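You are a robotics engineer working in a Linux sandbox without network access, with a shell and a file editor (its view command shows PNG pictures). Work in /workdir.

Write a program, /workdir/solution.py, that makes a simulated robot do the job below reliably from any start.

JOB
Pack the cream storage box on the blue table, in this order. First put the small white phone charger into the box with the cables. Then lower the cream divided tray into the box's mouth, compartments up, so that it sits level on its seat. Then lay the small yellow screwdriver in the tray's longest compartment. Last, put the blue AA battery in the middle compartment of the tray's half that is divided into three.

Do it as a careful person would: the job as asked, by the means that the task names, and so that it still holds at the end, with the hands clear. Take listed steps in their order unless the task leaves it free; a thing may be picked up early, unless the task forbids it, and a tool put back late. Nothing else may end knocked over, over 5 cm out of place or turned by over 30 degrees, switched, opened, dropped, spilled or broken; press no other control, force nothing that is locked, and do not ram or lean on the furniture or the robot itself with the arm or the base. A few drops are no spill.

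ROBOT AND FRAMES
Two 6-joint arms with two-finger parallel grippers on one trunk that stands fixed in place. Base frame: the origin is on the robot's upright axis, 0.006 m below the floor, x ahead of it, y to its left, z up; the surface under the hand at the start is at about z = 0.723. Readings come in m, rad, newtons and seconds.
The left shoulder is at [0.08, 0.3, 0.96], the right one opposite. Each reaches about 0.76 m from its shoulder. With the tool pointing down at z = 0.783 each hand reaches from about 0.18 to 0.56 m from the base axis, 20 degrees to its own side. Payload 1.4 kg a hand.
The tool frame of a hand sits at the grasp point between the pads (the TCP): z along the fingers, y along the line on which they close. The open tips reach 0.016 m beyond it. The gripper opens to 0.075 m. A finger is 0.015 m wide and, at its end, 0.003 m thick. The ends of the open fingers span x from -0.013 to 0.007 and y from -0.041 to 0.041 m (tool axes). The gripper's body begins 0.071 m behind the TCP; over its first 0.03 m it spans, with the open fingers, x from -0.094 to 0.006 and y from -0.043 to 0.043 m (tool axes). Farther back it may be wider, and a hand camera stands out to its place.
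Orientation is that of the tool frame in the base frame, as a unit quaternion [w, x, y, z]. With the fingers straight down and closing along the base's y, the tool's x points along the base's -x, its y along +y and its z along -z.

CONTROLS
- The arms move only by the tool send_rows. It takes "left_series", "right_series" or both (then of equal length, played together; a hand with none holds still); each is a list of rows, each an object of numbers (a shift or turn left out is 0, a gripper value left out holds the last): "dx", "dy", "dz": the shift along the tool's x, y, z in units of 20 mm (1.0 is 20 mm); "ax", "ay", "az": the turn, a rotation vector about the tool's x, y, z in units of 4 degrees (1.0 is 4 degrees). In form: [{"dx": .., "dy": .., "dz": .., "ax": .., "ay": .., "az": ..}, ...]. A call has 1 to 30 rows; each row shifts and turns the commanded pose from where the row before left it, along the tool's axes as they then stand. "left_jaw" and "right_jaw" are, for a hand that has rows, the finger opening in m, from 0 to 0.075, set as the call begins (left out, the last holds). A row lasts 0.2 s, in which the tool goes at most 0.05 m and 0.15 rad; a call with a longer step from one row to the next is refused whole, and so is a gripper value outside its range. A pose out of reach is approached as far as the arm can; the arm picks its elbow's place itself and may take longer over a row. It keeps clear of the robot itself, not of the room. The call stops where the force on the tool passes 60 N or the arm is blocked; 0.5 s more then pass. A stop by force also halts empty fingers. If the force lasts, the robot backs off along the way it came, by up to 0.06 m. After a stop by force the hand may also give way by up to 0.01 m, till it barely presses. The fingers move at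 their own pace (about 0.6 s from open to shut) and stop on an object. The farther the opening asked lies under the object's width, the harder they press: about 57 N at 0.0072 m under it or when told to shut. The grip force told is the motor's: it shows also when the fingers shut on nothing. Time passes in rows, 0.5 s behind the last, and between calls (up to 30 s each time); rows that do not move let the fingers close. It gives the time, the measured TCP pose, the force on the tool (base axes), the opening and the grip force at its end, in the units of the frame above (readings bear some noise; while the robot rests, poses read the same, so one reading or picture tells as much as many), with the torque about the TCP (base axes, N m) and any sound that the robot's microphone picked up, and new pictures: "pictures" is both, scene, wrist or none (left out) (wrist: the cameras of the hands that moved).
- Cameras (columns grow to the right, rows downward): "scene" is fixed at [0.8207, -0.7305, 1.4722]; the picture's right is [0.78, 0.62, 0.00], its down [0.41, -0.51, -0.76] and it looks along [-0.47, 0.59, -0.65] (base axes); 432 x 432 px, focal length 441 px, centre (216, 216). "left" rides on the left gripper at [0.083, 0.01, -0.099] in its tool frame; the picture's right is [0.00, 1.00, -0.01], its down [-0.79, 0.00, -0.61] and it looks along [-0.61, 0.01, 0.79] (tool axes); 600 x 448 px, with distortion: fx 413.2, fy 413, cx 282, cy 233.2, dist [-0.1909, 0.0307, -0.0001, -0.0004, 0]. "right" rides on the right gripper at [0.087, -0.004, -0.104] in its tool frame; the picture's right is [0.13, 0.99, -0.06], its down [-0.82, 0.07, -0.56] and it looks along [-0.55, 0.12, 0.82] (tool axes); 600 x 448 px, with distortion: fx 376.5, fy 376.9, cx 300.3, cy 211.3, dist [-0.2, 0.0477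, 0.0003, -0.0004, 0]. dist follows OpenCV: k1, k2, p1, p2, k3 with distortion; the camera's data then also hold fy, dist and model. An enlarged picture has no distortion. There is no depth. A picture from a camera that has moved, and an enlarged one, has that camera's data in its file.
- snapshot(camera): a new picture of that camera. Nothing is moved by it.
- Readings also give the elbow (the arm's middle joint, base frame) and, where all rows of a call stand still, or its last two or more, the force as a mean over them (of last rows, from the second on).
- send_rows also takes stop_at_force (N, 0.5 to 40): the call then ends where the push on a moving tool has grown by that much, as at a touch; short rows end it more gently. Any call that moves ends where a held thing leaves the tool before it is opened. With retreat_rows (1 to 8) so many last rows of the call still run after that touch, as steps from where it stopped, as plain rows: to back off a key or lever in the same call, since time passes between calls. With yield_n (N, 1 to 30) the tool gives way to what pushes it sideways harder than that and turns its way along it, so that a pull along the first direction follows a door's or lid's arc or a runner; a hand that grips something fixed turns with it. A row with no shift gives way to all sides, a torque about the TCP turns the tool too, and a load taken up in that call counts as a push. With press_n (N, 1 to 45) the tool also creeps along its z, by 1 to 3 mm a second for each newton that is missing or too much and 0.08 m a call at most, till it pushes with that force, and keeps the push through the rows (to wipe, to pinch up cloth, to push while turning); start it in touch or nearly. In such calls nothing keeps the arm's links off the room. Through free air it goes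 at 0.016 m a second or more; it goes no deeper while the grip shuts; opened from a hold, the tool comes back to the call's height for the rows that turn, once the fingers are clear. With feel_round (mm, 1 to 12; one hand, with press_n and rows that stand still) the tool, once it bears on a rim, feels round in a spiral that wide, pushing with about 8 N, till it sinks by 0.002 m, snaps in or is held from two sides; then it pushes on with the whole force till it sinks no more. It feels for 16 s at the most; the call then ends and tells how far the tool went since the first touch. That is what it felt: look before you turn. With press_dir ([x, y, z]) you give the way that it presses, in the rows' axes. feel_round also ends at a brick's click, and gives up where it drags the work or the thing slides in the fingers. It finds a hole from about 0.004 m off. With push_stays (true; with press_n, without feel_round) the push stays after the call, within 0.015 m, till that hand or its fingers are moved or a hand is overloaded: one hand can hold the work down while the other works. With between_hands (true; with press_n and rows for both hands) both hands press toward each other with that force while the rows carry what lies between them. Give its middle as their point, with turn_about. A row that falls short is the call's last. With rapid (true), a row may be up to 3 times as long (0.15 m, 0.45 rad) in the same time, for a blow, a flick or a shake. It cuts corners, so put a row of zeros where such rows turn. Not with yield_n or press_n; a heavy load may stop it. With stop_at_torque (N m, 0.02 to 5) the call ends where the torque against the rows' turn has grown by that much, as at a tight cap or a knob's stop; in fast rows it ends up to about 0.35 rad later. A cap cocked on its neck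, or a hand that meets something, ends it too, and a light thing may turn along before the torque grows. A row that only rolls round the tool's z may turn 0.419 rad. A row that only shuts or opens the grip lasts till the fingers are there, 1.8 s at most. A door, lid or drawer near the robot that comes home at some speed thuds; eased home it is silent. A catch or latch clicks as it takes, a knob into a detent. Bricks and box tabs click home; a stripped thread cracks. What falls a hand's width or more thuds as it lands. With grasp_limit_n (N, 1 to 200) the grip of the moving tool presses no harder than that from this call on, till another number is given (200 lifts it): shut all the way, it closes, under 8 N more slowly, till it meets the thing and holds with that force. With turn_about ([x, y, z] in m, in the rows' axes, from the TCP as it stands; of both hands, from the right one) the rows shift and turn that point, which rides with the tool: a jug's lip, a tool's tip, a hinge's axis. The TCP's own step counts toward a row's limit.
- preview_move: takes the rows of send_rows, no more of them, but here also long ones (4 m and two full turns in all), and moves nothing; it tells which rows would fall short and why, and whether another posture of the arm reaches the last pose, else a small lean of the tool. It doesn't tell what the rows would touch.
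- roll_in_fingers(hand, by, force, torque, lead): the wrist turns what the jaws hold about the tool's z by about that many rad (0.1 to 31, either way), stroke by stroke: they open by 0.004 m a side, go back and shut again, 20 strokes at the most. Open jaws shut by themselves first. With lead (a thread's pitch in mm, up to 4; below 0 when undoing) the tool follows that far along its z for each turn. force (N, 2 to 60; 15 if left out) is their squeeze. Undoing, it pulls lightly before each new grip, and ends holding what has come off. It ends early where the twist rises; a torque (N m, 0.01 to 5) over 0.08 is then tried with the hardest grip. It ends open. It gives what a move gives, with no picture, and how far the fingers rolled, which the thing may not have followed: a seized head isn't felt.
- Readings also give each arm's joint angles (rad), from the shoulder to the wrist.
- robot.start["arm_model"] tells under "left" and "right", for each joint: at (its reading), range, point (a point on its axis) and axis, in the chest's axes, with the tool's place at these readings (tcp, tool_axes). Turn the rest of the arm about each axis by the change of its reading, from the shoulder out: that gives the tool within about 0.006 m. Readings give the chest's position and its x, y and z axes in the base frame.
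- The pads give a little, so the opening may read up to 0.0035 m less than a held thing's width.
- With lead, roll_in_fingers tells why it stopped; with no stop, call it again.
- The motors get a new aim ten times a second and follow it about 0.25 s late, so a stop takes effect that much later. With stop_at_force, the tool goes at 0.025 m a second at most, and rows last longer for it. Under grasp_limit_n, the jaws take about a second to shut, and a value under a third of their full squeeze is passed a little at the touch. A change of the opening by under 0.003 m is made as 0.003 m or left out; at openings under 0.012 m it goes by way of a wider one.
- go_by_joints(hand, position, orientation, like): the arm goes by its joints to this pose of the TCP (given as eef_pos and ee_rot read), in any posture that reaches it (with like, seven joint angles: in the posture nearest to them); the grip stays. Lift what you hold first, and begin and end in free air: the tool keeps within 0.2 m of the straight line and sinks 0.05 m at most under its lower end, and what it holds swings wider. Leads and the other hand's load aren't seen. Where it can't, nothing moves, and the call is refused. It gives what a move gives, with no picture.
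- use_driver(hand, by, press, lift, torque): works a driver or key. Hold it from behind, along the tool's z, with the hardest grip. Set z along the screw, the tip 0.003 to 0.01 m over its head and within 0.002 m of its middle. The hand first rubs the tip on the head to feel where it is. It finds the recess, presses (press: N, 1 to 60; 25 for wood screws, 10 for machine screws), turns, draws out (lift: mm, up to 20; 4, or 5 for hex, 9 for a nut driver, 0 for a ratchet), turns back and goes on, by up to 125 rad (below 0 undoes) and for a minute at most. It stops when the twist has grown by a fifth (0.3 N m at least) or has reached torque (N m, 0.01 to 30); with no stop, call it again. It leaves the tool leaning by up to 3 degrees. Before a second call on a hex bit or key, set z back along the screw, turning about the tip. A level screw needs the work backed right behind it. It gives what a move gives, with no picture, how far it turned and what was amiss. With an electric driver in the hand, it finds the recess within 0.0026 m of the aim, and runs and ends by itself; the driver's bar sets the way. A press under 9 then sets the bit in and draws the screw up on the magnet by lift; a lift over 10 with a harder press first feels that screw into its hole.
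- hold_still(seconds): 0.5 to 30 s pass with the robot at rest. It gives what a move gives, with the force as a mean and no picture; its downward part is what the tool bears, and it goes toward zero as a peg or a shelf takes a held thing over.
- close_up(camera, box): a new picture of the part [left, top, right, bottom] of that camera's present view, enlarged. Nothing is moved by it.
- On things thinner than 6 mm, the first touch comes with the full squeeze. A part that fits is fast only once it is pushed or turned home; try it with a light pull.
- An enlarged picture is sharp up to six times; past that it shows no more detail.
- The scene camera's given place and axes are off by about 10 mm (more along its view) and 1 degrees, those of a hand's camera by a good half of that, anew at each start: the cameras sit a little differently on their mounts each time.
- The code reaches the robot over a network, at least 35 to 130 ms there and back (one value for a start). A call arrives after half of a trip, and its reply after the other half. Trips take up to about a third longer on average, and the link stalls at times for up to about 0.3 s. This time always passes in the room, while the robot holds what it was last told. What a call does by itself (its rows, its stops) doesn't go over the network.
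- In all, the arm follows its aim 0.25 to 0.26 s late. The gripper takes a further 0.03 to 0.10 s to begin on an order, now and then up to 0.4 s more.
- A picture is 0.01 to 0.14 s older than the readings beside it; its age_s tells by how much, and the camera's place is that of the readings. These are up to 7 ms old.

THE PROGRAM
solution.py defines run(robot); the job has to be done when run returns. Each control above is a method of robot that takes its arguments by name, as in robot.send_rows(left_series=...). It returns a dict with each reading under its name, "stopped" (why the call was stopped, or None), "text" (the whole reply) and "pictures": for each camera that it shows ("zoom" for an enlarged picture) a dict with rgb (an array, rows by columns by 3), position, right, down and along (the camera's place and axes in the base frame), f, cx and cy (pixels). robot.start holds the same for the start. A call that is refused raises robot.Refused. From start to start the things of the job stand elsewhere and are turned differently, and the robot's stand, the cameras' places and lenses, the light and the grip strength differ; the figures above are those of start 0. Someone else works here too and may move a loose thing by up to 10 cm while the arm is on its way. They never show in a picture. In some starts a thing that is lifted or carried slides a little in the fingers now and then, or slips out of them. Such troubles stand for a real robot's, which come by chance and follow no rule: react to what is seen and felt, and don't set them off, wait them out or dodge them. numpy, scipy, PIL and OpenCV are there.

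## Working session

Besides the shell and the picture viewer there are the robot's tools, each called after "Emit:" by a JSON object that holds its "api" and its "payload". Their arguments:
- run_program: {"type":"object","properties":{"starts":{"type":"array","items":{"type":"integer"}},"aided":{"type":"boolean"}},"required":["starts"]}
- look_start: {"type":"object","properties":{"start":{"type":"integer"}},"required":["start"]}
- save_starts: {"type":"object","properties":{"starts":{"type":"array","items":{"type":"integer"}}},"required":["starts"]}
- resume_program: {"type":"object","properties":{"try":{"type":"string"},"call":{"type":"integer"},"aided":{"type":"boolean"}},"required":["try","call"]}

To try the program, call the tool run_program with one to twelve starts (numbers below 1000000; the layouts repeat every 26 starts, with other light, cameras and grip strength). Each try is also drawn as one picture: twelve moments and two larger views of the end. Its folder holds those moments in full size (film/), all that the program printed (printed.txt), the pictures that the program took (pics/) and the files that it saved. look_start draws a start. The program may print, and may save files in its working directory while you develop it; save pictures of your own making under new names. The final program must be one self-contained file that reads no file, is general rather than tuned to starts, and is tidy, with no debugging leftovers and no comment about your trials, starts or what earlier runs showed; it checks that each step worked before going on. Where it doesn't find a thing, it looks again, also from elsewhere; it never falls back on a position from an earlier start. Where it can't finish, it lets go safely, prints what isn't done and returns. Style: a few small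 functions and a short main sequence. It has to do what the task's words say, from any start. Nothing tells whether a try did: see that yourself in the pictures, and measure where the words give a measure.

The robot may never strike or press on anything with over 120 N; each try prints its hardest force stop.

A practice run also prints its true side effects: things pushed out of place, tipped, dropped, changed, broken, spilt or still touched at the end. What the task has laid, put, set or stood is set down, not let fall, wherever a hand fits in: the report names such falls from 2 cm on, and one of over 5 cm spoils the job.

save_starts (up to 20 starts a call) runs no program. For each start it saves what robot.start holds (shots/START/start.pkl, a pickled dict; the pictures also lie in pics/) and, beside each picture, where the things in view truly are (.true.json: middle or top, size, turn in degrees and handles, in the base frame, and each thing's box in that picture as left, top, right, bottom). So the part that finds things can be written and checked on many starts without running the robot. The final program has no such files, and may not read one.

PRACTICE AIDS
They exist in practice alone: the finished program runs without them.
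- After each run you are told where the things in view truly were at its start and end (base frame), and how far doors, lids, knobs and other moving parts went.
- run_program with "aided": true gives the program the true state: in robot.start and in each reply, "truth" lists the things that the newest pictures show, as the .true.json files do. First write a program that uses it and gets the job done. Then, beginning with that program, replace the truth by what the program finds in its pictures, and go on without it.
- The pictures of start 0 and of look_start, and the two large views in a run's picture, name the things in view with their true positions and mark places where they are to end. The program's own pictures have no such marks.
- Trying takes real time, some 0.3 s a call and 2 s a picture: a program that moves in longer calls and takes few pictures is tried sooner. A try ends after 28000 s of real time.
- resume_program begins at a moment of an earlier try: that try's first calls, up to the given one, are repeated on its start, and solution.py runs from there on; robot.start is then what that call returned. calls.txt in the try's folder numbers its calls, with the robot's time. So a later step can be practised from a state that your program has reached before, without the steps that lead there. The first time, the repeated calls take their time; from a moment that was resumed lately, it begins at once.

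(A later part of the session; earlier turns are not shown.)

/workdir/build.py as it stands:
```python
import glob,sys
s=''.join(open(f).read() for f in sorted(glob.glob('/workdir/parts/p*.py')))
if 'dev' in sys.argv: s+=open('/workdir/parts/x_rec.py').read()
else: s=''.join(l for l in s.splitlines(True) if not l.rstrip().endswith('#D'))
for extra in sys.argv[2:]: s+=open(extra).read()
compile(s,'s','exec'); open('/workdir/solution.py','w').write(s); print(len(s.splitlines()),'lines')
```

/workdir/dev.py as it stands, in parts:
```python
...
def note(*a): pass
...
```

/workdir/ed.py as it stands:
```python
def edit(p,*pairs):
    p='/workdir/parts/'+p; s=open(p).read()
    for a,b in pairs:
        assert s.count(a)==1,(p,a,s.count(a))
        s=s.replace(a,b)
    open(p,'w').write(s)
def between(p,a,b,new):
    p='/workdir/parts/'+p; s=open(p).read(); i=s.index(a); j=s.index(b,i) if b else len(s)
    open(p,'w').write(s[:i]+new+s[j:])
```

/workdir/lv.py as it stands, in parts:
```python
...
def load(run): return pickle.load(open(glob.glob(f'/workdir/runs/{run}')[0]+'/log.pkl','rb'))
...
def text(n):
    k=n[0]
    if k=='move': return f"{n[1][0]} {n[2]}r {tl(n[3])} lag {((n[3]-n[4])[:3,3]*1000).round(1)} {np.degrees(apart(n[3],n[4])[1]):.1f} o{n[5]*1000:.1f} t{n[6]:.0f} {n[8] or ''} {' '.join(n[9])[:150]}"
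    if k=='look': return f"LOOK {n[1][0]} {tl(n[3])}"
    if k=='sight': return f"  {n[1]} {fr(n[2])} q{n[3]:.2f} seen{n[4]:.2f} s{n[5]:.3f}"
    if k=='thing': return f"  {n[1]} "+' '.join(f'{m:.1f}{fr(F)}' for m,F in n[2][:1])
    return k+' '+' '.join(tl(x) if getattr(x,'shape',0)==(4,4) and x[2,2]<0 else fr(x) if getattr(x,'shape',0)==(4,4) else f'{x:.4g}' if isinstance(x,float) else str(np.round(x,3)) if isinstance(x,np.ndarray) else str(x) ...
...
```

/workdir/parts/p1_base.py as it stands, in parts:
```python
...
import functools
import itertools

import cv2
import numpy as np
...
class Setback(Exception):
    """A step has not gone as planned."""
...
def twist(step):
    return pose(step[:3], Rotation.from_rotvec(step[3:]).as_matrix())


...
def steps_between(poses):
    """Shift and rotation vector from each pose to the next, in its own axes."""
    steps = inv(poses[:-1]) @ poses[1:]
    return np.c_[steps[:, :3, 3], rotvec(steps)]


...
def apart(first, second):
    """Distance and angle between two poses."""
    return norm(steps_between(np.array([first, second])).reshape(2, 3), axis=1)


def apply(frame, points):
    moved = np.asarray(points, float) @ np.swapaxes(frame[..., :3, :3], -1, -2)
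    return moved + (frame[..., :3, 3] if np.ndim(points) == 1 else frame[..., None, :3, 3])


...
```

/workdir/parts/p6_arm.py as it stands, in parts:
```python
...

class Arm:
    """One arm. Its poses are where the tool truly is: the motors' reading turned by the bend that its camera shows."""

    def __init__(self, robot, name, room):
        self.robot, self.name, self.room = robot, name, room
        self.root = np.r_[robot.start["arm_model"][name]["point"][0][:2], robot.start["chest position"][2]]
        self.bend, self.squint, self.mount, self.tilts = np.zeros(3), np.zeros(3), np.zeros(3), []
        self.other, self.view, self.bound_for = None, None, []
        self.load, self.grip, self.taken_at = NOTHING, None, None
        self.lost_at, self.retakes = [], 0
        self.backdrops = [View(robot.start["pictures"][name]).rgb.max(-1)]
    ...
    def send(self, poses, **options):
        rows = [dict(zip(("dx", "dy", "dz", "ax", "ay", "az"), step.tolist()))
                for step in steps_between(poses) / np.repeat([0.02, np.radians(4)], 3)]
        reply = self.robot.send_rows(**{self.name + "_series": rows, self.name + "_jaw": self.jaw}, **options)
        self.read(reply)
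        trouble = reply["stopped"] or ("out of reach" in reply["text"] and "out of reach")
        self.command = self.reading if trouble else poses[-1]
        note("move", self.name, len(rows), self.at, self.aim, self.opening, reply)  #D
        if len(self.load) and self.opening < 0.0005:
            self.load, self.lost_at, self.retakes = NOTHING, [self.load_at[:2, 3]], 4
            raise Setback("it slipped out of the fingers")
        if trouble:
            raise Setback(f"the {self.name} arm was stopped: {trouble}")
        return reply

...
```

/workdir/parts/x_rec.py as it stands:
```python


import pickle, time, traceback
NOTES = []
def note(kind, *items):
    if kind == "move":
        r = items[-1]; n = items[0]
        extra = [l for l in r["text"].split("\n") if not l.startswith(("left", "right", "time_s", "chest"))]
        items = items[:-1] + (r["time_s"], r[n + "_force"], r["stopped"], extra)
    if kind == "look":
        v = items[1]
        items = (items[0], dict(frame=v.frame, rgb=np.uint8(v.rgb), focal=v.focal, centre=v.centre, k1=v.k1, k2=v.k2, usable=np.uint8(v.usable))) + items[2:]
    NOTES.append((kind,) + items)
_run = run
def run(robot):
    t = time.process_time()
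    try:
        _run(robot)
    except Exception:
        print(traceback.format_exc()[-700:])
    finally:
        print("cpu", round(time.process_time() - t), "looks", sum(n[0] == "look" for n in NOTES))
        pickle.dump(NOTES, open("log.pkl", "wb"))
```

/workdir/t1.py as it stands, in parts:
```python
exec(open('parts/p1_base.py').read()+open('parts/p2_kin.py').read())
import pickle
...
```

```bash
cd /workdir; python sm.py '018_*' | cut -c1-1200; python - <<'EOF'
from lv import *
N=load('018_start51')
for i,n in enumerate(N):
    if n[0]=='setback' and 'reach' in n[1]:
        for j in range(max(i-6,0),i+4): print(j,text(N[j])[:200])
        print(N[i-1][9])
EOF
```

```text
018_start50 s0.946/0.946/true0.948 c1.1 b1.0 42Gct0c0 c0.5 z+0 c1.2 (-3,0) probe-21 c-1.0 105Gt[-38 -24 -13 h90 t25]c3 111Gt[-38 -24 -13 h90 t25]c3 **140 it slipped out of the fingers** 148Gt[-38 -24 -13 h90 t25]c3 L95:6/1 L76:2/1 L57:1/0 L46:2/0 L28:6/2 L19:1/0 SEAT-0..2 s2.3 244Gst3c0 s0.2 z-0 s0.8 (0,-2) s-2.1 b0.4 300Gbt0c0 b0.5 z+1 b1.7 (0,1) b-0.5 | lag 20@210 F13@184 | ch -19 tray dz0 [34, -36, -32] [-2, 51, -31]
018_start51 s1.078/1.078/true1.080 c1.1 b1.0 43Gct0c0 c0.5 z-1 c1.4 (1,-1) <71box q1.00/0.31> probe-36 **97 the right arm was stopped: out of reach** c0.7 109Gt[61 29 -18 h-90 t35]c6 <126tray q0.79/0.57> **138 it slipped out of the fingers** 146Gt[61 29 -18 h-90 t35]c6 <163tray q0.74/0.52> L88:9/3 L71:3/1 L57:1/0 L48:1/0 L20:1/0 SEAT-1..0 s0.6 223Gst12c0 s0.0 z+2 s0.7 (-3,0) s-2.2 b2.9 b0.4 288Gbt0c0 b0.7 z-2 b1.2 (-3,0) b-2.0 | lag 29@247 F14@177 | ch -27 tray dz0 [34, -37, -31] [8, 37, -30]
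018_start52 s0.958/0.960/true0.956 c1.2 s0.7 43Gct0c0 c0.2 b2.0 c1.2 z+4 c2.0 (6,0) probe-28 c-0.8 113Gt[55 24 -13 h-90 t30]c5 **142 it slipped out of the fingers** 150Gt[55 24 -13 h-90 t30]c5 L94:8/1 L75:2/1 L64:4/1 L46:2/0 L26:5/1 SEAT-1..1 s0.0 222Gst0c0 s0.5 z-0 s0.6 (-2,0) s-2.1 b0.4 279Gbt0c0 b0.7 z+1 b2.0 (1,-1) b-0.9 | lag 20@320 F15@228 | ch -16 tray dz-0 [33, -39, -32] [2, 42, -30]
018_start53 s0.944/0.949/true0.944 c2.6 s1.0 b1.2 43Gct0c0 c0.9 55Gct0c0 c0.1 z+6 c1.4 (-3,-1) probe-17 c-1.6 120Gt[2 0 -13 h-0 t10]c0 **148 it slipped out of the fingers** 156Gt[-5 0 -13 h-0 t10]c1 L101:17/5 L73:9/2 L55:6/2 L59:1/0 L46:1/0 L26:4/1 SEAT-4..-2 s0.4 241Gst12c1 s0.3 s0.3 z-3 s0.9 (2,-4) s-2.1 b0.4 300Gbt11c1 b1.0 b1.0 z-2 b1.3 (2,5) b1.9 | lag 21@144 F13@199 | ch -15 tray dz0 [26, -46, -32] [7, 40, -31]
91 r 1r [386 -100 904 h-59 t1] lag [1.3 0.9 7.7] 0.6 o27.0 t100  
92 r 1r [390 -97 901 h-59 t1] lag [ 6.4  4.  11.2] 2.2 o27.0 t100  
93 r 2r [392 -96 900 h-59 t2] lag [13.1  8.3 16.5] 4.3 o27.0 t101  
94 r 1r [393 -95 901 h-59 t2] lag [ 8.7  5.9 13.3] 3.1 o27.0 t102  
95 probe [385 -100 912 h-59 t0] True -0.03566
96 r 4r [395 -94 904 h-59 t3] lag [0. 0. 0.] 0.0 o38.0 t103  
97 setback the right arm was stopped: out of reach
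98 r 5r [383 -100 940 h-59 t2] lag [-11.9  -5.4 -23.5] 1.5 o38.0 t105  
99 r 7r [356 -128 1079 h-81 t26] lag [ -6.   -3.5 -17.7] 1.0 o75.1 t107  
100 r 1r [356 -128 1079 h-81 t26] lag [ -5.9  -3.8 -17.9] 1.1 o75.1 t108  
[]
```

```bash
cd /workdir && grep -n -i "reach\|short" runs/018_start51/calls.txt | cut -c1-600 | head; sed -n 50,60p runs/018_start51/calls.txt | cut -c1-300; grep -h -i "reach\|short" runs/*/calls.txt runs/*/printed.txt | cut -c1-400 | sort | uniq -c | sort -rn | head; python lv.py 018_start51 84:102 m | cut -c1-150;  python lv.py 018_start51 215:262 m | cut -c1-150
```

```text
50 99.5 s send_rows
51 100.2 s send_rows
52 101.2 s send_rows
53 102.0 s send_rows
54 103.4 s send_rows
55 104.9 s send_rows
56 107.0 s send_rows
57 107.8 s send_rows
58 112.2 s send_rows
59 115.7 s send_rows
60 116.5 s send_rows
      6 Setback: the screwdriver is out of reach
      6 Setback: the charger is out of reach
      6 Setback: the battery is out of reach
      4 unreach right_s2 [ 0.53392744  0.14934036  0.95680105  1.57701746  0.11320752 -0.22503073]
      4 unreach left_s2 [-0.53392744  0.14934036  0.95680105  1.57701746 -0.11320752  0.22503073]
      1 Setback: the right arm was stopped: out of reach

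84 r 1r [385 -99 939 h-59 t0] lag [-0.   1.7  0.7] 0.4 o27.0 t94  
85 r 1r [386 -100 934 h-59 t0] lag [0.2 1.6 1.8] 0.2 o27.0 t95  
86 r 1r [385 -101 928 h-59 t0] lag [-0.3  0.8  1.9] 0.4 o27.0 t96  
87 r 1r [386 -99 924 h-59 t0] lag [0.6 1.5 3.5] 0.4 o27.0 t96  
88 r 1r [385 -100 917 h-59 t0] lag [0.7 1.3 3.4] 0.6 o27.0 t97  
89 r 1r [385 -100 911 h-59 t0] lag [0.5 0.9 3.1] 0.7 o27.0 t98  
90 r 1r [385 -100 907 h-59 t1] lag [0.5 1.3 4.6] 0.6 o27.0 t99  
91 r 1r [386 -100 904 h-59 t1] lag [1.3 0.9 7.7] 0.6 o27.0 t100  
92 r 1r [390 -97 901 h-59 t1] lag [ 6.4  4.  11.2] 2.2 o27.0 t100  
93 r 2r [392 -96 900 h-59 t2] lag [13.1  8.3 16.5] 4.3 o27.0 t101  
94 r 1r [393 -95 901 h-59 t2] lag [ 8.7  5.9 13.3] 3.1 o27.0 t102  
95 probe [385 -100 912 h-59 t0] True -0.03566
96 r 4r [395 -94 904 h-59 t3] lag [0. 0. 0.] 0.0 o38.0 t103  
97 setback the right arm was stopped: out of reach
98 r 5r [383 -100 940 h-59 t2] lag [-11.9  -5.4 -23.5] 1.5 o38.0 t105  
99 r 7r [356 -128 1079 h-81 t26] lag [ -6.   -3.5 -17.7] 1.0 o75.1 t107  
100 r 1r [356 -128 1079 h-81 t26] lag [ -5.9  -3.8 -17.9] 1.1 o75.1 t108  
101 LOOK r [356 -128 1079 h-81 t26]

215 LOOK r [407 -323 1005 h99 t24]  screwdriver 11.0[662 -448 813 y174 t0.0]
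217 r 7r [592 -312 1004 h119 t32] lag [-10.6  -3.5 -12.8] 0.3 o75.1 t238  
218 r 1r [592 -312 1004 h119 t32] lag [-10.3  -3.4 -13. ] 0.3 o75.1 t238  
219 LOOK r [592 -312 1004 h119 t32]  screwdriver 0.6[554 -518 813 y92 t0.0]
221 place screwdriver [ 0.     0.001  0.002 -3.091  0.003 -0.03 ] 0.1392
222 place screwdriver [ 0.001 -0.     0.     3.353  0.002  0.042] 0.02817
223 grasp screwdriver [554 -515 824 h92 t12] 0.3028
224 r 9r [545 -521 876 h92 t13] lag [-9.4 -5.8 -8.1] 0.7 o38.0 t242  
225 r 1r [545 -521 876 h92 t13] lag [-9.4 -5.9 -7.9] 0.9 o38.0 t242  
226 LOOK r [545 -521 876 h92 t13]  screwdriver 0.0[555 -513 813 y92 t0.0]
228 r 1r [546 -520 876 h92 t13] lag [-9.4 -8.3 -7.9] 0.7 o38.0 t244  
229 r 3r [552 -511 851 h92 t12] lag [-12.2  -8.5  -8.9] 1.2 o38.0 t245  
230 r 1r [554 -511 844 h92 t12] lag [-9.9 -8.3 -9.5] 0.9 o38.0 t246  
231 r 1r [553 -510 840 h92 t12] lag [-10.6  -7.2  -8.3] 0.8 o38.0 t246  
232 r 1r [554 -511 834 h92 t12] lag [-9.4 -7.1 -7.5] 0.7 o38.0 t247  
233 r 1r [554 -511 828 h92 t12] lag [-9.5 -7.1 -7.5] 0.3 o38.0 t248  
234 r 1r [556 -512 826 h92 t13] lag [-8.4 -7.9 -3.7] 0.8 o38.0 t249  
235 r 1r [555 -513 825 h92 t13] lag [-8.8 -9.9  1.5] 1.7 o38.0 t250  
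236 r 1r [555 -513 825 h92 t13] lag [ -8.9 -10.8   7.2] 2.6 o38.0 t250  
237 r 1r [555 -513 825 h92 t12] lag [ -9.  -11.1  13.1] 3.0 o38.0 t251  
238 r 1r [555 -513 824 h92 t13] lag [ -8.7 -11.1  18.3] 3.5 o38.3 t252  
239 r 2r [555 -513 826 h92 t13] lag [-8.8 -9.  -2. ] 1.5 o38.0 t253  
240 touch 0.8091 0.8072
241 r 1r [555 -513 826 h92 t13] lag [-8.8 -8.9 -2.2] 1.5 o38.0 t254  
242 LOOK r [555 -513 826 h92 t13]  screwdriver 0.7[555 -513 815 y92 t0.0]
244 between -0.002636 0.000372
245 r 1r [555 -513 826 h92 t14] lag [-9.  -8.7 -2.1] 1.9 o16.5 t255  
246 r 4r [555 -513 826 h92 t13] lag [-9.1 -8.5 -2.2] 1.8 o11.6 t256  
247 r 5r [543 -516 859 h92 t13] lag [-11.4  -3.5 -26.3] 1.7 o11.6 t258  
248 place screwdriver [ 0.001 -0.     0.     3.389 -0.014  0.057] 0.04945
249 r 30r [534 -278 1007 h-2 t19] lag [ -9.1  -7.  -25.3] 2.1 o11.6 t265  
250 r 25r [444 -92 1023 h-88 t11] lag [ -7.7  -6.9 -23. ] 1.6 o11.6 t270  
251 r 1r [444 -92 1023 h-88 t11] lag [ -7.7  -6.9 -23. ] 1.6 o11.6 t271  
252 LOOK r [444 -92 1023 h-88 t11]  tray [402 -134 989 y77 t1.1] q0.86 seen0.54 s1.078
254 r 1r [443 -90 1027 h-89 t12] lag [ -8.6  -6.6 -24.2] 1.6 o11.6 t273  
255 r 4r [449 -84 1004 h-89 t13] lag [-10.   -6.6 -19.9] 1.5 o11.6 t274  
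256 r 1r [449 -83 995 h-89 t13] lag [-10.5  -6.2 -21.1] 1.4 o11.6 t275  
257 r 1r [449 -83 985 h-89 t13] lag [-10.8  -6.  -22.2] 1.6 o11.6 t276  
258 r 2r [449 -84 975 h-89 t13] lag [-10.6  -6.3 -21.8] 1.8 o11.6 t277  
259 r 2r [450 -84 968 h-89 t13] lag [ -9.9  -6.3 -19.6] 1.6 o11.6 t278  
260 r 1r [451 -81 967 h-89 t14] lag [ -8.7  -3.9 -12.4] 0.5 o11.6 t279  
261 r 1r [451 -82 967 h-89 t14] lag [-8.4 -2.2 -6.8] 1.0 o11.6 t280  
```

```bash
cd /workdir; cat > solution.py <<'EOF'
import numpy as np
def show(tag, r):
    keep = [l for l in r["text"].split("\n") if not l.startswith(("left_", "chest", "right_m", "right_j", "right_el", "right_g", "right_o"))]
    print(tag, "| stopped:", r["stopped"], "|", " ; ".join(keep)[:700])
def run(robot):
    r = robot.send_rows(right_series=[{"dx": 0}] * 4, right_jaw=0.038); show("open", r); print(sorted(r.keys()))
    show("up", robot.send_rows(right_series=[{"dz": -1}] * 8))
    show("far", robot.send_rows(left_series=[{"dz": -2}] * 20))
    r = robot.send_rows(left_series=[{"dz": 0}] * 2); show("still", r); print(r["left_eef_pos"], robot.start["left_eef_pos"])
    for k in range(3):
        r = robot.send_rows(left_series=[{"dz": 1}] * 1); show("back", r); print(r["left_eef_pos"])
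EOF
```

```text
(no output)
```

Emit:
{"api": "resume_program", "payload": {"try": "018_start51", "call": 53, "aided": true}}

```text
start 51: the program ran to its end; ended at 110 s after 7 calls; force stops 0; side effects: none; picture: runs/019_start51/film.png
truly, at the start (base frame, m): phone charger middle [0.355, -0.371, 0.82], turned 174.0 degrees; divided tray middle [0.458, 0.203, 0.829], turned 5.0 degrees; tray seat in the storage box's mouth top [0.403, -0.137, 0.941], turned -13.0 degrees; small screwdriver middle [0.555, -0.48, 0.814], turned 93.0 degrees; aa battery middle [0.401, -0.421, 0.816], turned -109.0 degrees; middle tray compartment top [0.463, 0.247, 0.811], turned 5.0 degrees; router power adapter middle [0.413, -0.184, 0.862], turned 78.0 degrees; storage box middle [0.403, -0.137, 0.894], turned -13.0 degrees; coiled black cable middle [0.373, -0.145, 0.896]; wide paint brush middle [0.662, -0.443, 0.817], turned -96.0 degrees; modem middle [0.399, -0.098, 0.829], turned 77.0 degrees; power cord middle [0.711, -0.213, 0.814]; blower cord middle [0.439, -0.053, 0.891]; power cord plug middle [0.695, -0.146, 0.816], turned 43.0 degrees; hot air blower middle [0.423, -0.056, 0.878], turned -8.0 degrees; power cord connector middle [0.789, -0.218, 0.814], turned 171.0 degrees
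truly, at the end (base frame, m): phone charger middle [0.399, -0.099, 0.897], turned 129.0 degrees; divided tray middle [0.458, 0.203, 0.829], turned 5.0 degrees; tray seat in the storage box's mouth top [0.403, -0.137, 0.941], turned -13.0 degrees; small screwdriver middle [0.555, -0.48, 0.814], turned 93.0 degrees; aa battery middle [0.401, -0.421, 0.816], turned -109.0 degrees; middle tray compartment top [0.463, 0.247, 0.811], turned 5.0 degrees; coiled black cable middle [0.372, -0.144, 0.894]; coiled cable jack middle [0.336, -0.135, 0.898], turned 0.0 degrees; storage box middle [0.403, -0.137, 0.894], turned -13.0 degrees; first audio cable jack middle [0.364, -0.174, 0.893], turned -74.0 degrees; thin black cable middle [0.364, -0.162, 0.883]; blower cord middle [0.439, -0.049, 0.889]; thin cable jack middle [0.395, -0.192, 0.884], turned 173.0 degrees; laptop power adapter middle [0.422, -0.2, 0.895], turned -104.0 degrees; hot air blower middle [0.423, -0.05, 0.877], turned -15.0 degrees; blower switch middle [0.451, -0.073, 0.881], slid to -0.0 (shut 0.0, open 0.01)
truly, parts that move: left lid latch turns from 0 (shut) to 100 (open) degrees: 0.1 at the start, 0.1 to 0.1 on the way, 0.1 at the end; lid carry handle turns from 0 (shut) to 180 (open) degrees: -0 at the start, -0 to -0 on the way, -0 at the end; right lid latch turns from 0 (shut) to 100 (open) degrees: 96.3 at the start, 96.3 to 96.3 on the way, 96.3 at the end; blower switch slides from 0 (shut) to 10 (open) mm: -0 at the start, -0 to -0 on the way, -0 at the end
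1.3, -0.7, 2.2] ; right hand out of reach, approached as far as the arm can: row 1 (row 1: the arm can't take that pose from this posture; short by 0.0 m and 0.052 rad) ; right joints allow a turn about the tool's z of: [0.524, -3.665]
['chest axes', 'chest position', 'left_ee_rot', 'left_eef_pos', 'left_elbow', 'left_force', 'left_gripper_force', 'left_joint angles', 'left_mean force', 'left_moment', 'left_opening', 'pictures', 'right hand out of reach, approached as far as the arm can', "right joints allow a turn about the tool's z of", 'right_ee_rot', 'right_eef_pos', 'right_elbow', 'right_force', 'right_gripper_force', 'right_joint angles', 'right_mean force', 'right_moment', 'right_opening', 'stopped', 'text', 'time_s', 'truth']
up | stopped: None | time_s: 105.5 ; right_eef_pos: [0.3763, -0.1101, 1.0348] ; right_ee_rot: [-0.001, 0.492, 0.87, 0.043] ; right_force: [-3.6, -1.2, -3.3] ; right hand out of reach, approached as far as the arm can: row 8 (row 8: joint 4 at its end (1 is at the shoulder); short by 0.01 m and 0.0 rad) ; right joints allow a turn about the tool's z of: [0.524, 0.0]
far | stopped: None | time_s: 106.3 ; left hand out of reach, approached as far as the arm can: row 1 (row 1: joint 4 at its end (1 is at the shoulder); short by 0.028 m and 0.0 rad) ; right_eef_pos: [0.3764, -0.1102, 1.0349] ; right_ee_rot: [-0.001, 0.492, 0.87, 0.043] ; right_force: [-3.2, -1.1, -2.6] ; left joints allow a turn about the tool's z of: [1.92, -2.443]
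still | stopped: None | time_s: 107.3 ; right_eef_pos: [0.3764, -0.1102, 1.0349] ; right_ee_rot: [-0.001, 0.492, 0.87, 0.043] ; right_force: [-3.3, -0.8, -2.4] ; left joints allow a turn about the tool's z of: [1.92, -2.443]
[0.2682, 0.4174, 1.0895] [0.2735, 0.42, 1.0798]
back | stopped: None | time_s: 108.0 ; right_eef_pos: [0.3764, -0.1102, 1.0349] ; right_ee_rot: [-0.001, 0.492, 0.87, 0.043] ; right_force: [-2.9, -0.5, -3.7] ; left joints allow a turn about the tool's z of: [1.92, -2.443]
[0.2735, 0.42, 1.0724]
back | stopped: None | time_s: 108.8 ; right_eef_pos: [0.3764, -0.1102, 1.0349] ; right_ee_rot: [-0.001, 0.492, 0.87, 0.043] ; right_force: [-2.7, -1.2, -1.9] ; left joints allow a turn about the tool's z of: [1.92, -2.443]
[0.2779, 0.4223, 1.0531]
back | stopped: None | time_s: 109.6 ; right_eef_pos: [0.3764, -0.1102, 1.0349] ; right_ee_rot: [-0.001, 0.492, 0.87, 0.043] ; right_force: [-3.8, -0.6, -3.0] ; left joints allow a turn about the tool's z of: [1.92, -2.269]
[0.2821, 0.4244, 1.0347]
```

```bash
cd /workdir && cat > /tmp/e.py <<'EOF'
import sys; sys.path.insert(0,'/workdir')
from ed import *
edit('p1_base.py',('import itertools\n','import itertools\nimport re\n'),
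('''def apply(frame, points):''','''def toward(start, end, most):
    """The pose that lies from start toward end by at most a distance and an angle."""
    share = np.minimum(most / (apart(start, end) + 1e-9), 1)
    return start @ twist(steps_between(np.array([start, end]))[0] * np.repeat(share, 3))


def apply(frame, points):'''))
edit('p6_arm.py',
('''        trouble = reply["stopped"] or ("out of reach" in reply["text"] and "out of reach")
        self.command = self.reading if trouble else poses[-1]
''','''        self.command = self.reading if reply["stopped"] else poses[-1]
        short = re.search(r"\\(row (\\d+):.*short by ([\\d.]+) m and ([\\d.]+) rad\\)", reply["text"])
        if short and not reply["stopped"]:
            self.command = toward(poses[int(short[1])], self.reading, np.array([short[2], short[3]], float))
'''),
('''        if trouble:
            raise Setback(f"the {self.name} arm was stopped: {trouble}")
''','''        if reply["stopped"] or short:
            raise Setback(f"the {self.name} arm did not get there: {reply['stopped'] or short[0]}")
'''))
EOF
python /tmp/e.py; grep -rh "out of reach" runs/00[1-6]*/printed.txt | cut -c1-420 | sort | uniq | head -20; grep -rh -o "approached as far.*" runs/*/printed.txt runs/*/*.txt | cut -c1-250 | sort | uniq | head -20
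```

```text
approached as far as the arm can', "right joints allow a turn about the tool's z of", 'right_ee_rot', 'right_eef_pos', 'right_elbow', 'right_force', 'right_gripper_force', 'right_joint angles', 'right_mean force', 'right_moment', 'right_opening', 'st
approached as far as the arm can: row 1 (row 1: joint 4 at its end (1 is at the shoulder); short by 0.028 m and 0.0 rad) ; right_eef_pos: [0.3764, -0.1102, 1.0349] ; right_ee_rot: [-0.001, 0.492, 0.87, 0.043] ; right_force: [-3.2, -1.1, -2.6] ; left 
approached as far as the arm can: row 1 (row 1: the arm can't take that pose from this posture; short by 0.0 m and 0.052 rad) ; right joints allow a turn about the tool's z of: [0.524, -3.665]
approached as far as the arm can: row 8 (row 8: joint 4 at its end (1 is at the shoulder); short by 0.01 m and 0.0 rad) ; right joints allow a turn about the tool's z of: [0.524, 0.0]
```

```bash
cd /workdir && cat > /tmp/e.py <<'EOF'
import sys; sys.path.insert(0,'/workdir')
from ed import *
between('p6_arm.py','        short = re.search(','        note("move"','''        short = SHORT_ROW.search(reply["text"])
        if short and not reply["stopped"]:
            row, *lack = map(float, short.groups(default=1))
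            self.command = toward(poses[int(row)], self.reading, lack)
''')
edit('p6_arm.py',("{reply['stopped'] or short[0]}","{reply['stopped'] or 'out of reach'}"),
('''

class Arm:''','''
SHORT_ROW = re.compile(r"out of reach.*?rows? (\\d+)(?:.*?short by ([\\d.]+) m and ([\\d.]+) rad)?")


class Arm:'''.replace('\nSHORT','SHORT',1)))
EOF
python /tmp/e.py; sed -n 1,12p parts/p6_arm.py; grep -n "def send" -A 22 parts/p6_arm.py
cat > solution.py <<'EOF'
import numpy as np
def show(tag, r):
    keep = [l for l in r["text"].split("\n") if not l.startswith(("left_", "chest", "right_", "time")) and "joints allow" not in l]
    print(tag, "| stopped:", r["stopped"], "|", " ; ".join(keep)[:400], r["left_eef_pos"])
def run(robot):
    show("up", robot.send_rows(left_series=[{"dz": -1}] * 5, right_series=[{"dz": -1}] * 5))
    show("toward trunk", robot.send_rows(left_series=[{"dx": 1.5}] * 14))
    show("back", robot.send_rows(left_series=[{"dx": -1.5}] * 4))
    show("right in", robot.send_rows(right_series=[{"dx": 0.5, "dy": 1}] * 10))
    show("toward other", robot.send_rows(left_series=[{"dy": -1}] * 20))
    show("back", robot.send_rows(left_series=[{"dy": 1}] * 10))
    show("roll", robot.send_rows(left_series=[{"az": 2}] * 30))
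EOF
```

```text
# ---------------------------------------------------------------- arms

WIDE_OPEN, HOVER = 0.075, 0.06
MOST_LEAD = np.array([0.009, 0.009, 0.018, 0.05, 0.05, 0.05])
SHORT_ROW = re.compile(r"out of reach.*?rows? (\d+)(?:.*?short by ([\d.]+) m and ([\d.]+) rad)?")


class Arm:
    """One arm. Its poses are where the tool truly is: the motors' reading turned by the bend that its camera shows."""

98:    def send(self, poses, **options):
99-        rows = [dict(zip(("dx", "dy", "dz", "ax", "ay", "az"), step.tolist()))
100-                for step in steps_between(poses) / np.repeat([0.02, np.radians(4)], 3)]
101-        reply = self.robot.send_rows(**{self.name + "_series": rows, self.name + "_jaw": self.jaw}, **options)
102-        self.read(reply)
103-        self.command = self.reading if reply["stopped"] else poses[-1]
104-        short = SHORT_ROW.search(reply["text"])
105-        if short and not reply["stopped"]:
106-            row, *lack = map(float, short.groups(default=1))
107-            self.command = toward(poses[int(row)], self.reading, lack)
108-        note("move", self.name, len(rows), self.at, self.aim, self.opening, reply)  #D
109-        if len(self.load) and self.opening < 0.0005:
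110-            self.load, self.lost_at, self.retakes = NOTHING, [self.load_at[:2, 3]], 4
111-            raise Setback("it slipped out of the fingers")
112-        if reply["stopped"] or short:
113-            raise Setback(f"the {self.name} arm did not get there: {reply['stopped'] or 'out of reach'}")
114-        return reply
115-
116-    def move(self, target, pace=0.02):
117-        self.follow(line(self.aim, target), pace)
118-
119-    def steer(self, target):
120-        """Moves so that the tool itself gets to the target, though it trails its command."""
```

Emit:
{"api": "run_program", "payload": {"starts": [50], "aided": true}}

```text
start 50: the program ran to its end; ended at 19 s after 7 calls; force stops 0; side effects: none; picture: runs/020_start50/film.png
truly, at the start (base frame, m): phone charger middle [0.363, -0.34, 0.72], turned -13.0 degrees; divided tray middle [0.483, 0.302, 0.728], turned 166.0 degrees; tray seat in the storage box's mouth top [0.484, -0.051, 0.827], turned 177.0 degrees; small screwdriver middle [0.569, -0.308, 0.715], turned -67.0 degrees; long tray compartment top [0.461, 0.346, 0.712], turned 166.0 degrees; aa battery middle [0.447, -0.322, 0.716], turned -65.0 degrees; middle tray compartment top [0.466, 0.267, 0.712], turned 166.0 degrees; blower cord middle [0.464, -0.129, 0.784]; hot air blower middle [0.478, -0.125, 0.77], turned -180.0 degrees; blower plug middle [0.439, -0.078, 0.774], turned -39.0 degrees; storage box middle [0.484, -0.051, 0.785], turned 177.0 degrees; modem middle [0.493, -0.085, 0.728], turned -93.0 degrees; coiled black cable middle [0.508, -0.04, 0.787]; grey cable USB plug middle [0.498, 0.028, 0.783], turned 90.0 degrees; black audio cable middle [0.519, 0.033, 0.779]; coiled cable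 jack middle [0.543, -0.041, 0.788], turned -166.0 degrees
truly, at the end (base frame, m): phone charger middle [0.363, -0.34, 0.72], turned -13.0 degrees; divided tray middle [0.483, 0.302, 0.728], turned 166.0 degrees; tray seat in the storage box's mouth top [0.484, -0.051, 0.827], turned 177.0 degrees; small screwdriver middle [0.569, -0.308, 0.715], turned -67.0 degrees; long tray compartment top [0.461, 0.346, 0.712], turned 166.0 degrees; aa battery middle [0.447, -0.322, 0.716], turned -65.0 degrees; middle tray compartment top [0.466, 0.267, 0.712], turned 166.0 degrees; blower plug middle [0.439, -0.078, 0.774], turned -39.0 degrees; blower cord middle [0.464, -0.129, 0.784]; laptop power adapter middle [0.457, 0.0, 0.786], turned 86.0 degrees; storage box middle [0.484, -0.051, 0.785], turned 177.0 degrees; hot air blower middle [0.478, -0.125, 0.77], turned -180.0 degrees; thin cable jack middle [0.482, -0.003, 0.776], turned 4.0 degrees; coiled black cable middle [0.508, -0.04, 0.787]; router power adapter middle [0.467, -0.012, 0.757], turned -92.0 degrees; first audio cable jack middle [0.51, -0.012, 0.786], turned 116.0 degrees
up | stopped: None |  [0.3976, 0.3024, 0.9826]
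toward trunk | stopped: None | left hand out of reach, approached as far as the arm can: row 10 (row 10: joint 4 at its end (1 is at the shoulder); short by 0.029 m and 0.0 rad) [0.1307, 0.3021, 0.9856]
back | stopped: None |  [0.2447, 0.3046, 0.9839]
right in | stopped: None |  [0.2447, 0.3047, 0.9839]
toward other | stopped: None | left hand out of reach, approached as far as the arm can: row 14 (row 14: the arm would meet the other arm; short by 0.005 m and 0.0 rad) [0.2465, 0.0275, 0.9848]
back | stopped: None |  [0.2492, 0.226, 0.9845]
roll | stopped: None | left hand out of reach, approached as far as the arm can: row 20 (row 20: joint 6 at its end (1 is at the shoulder); short by 0.001 m and 0.14 rad) [0.2473, 0.2253, 0.9859]
```

```bash
cd /workdir && python build.py dev
```

```text
1225 lines
```

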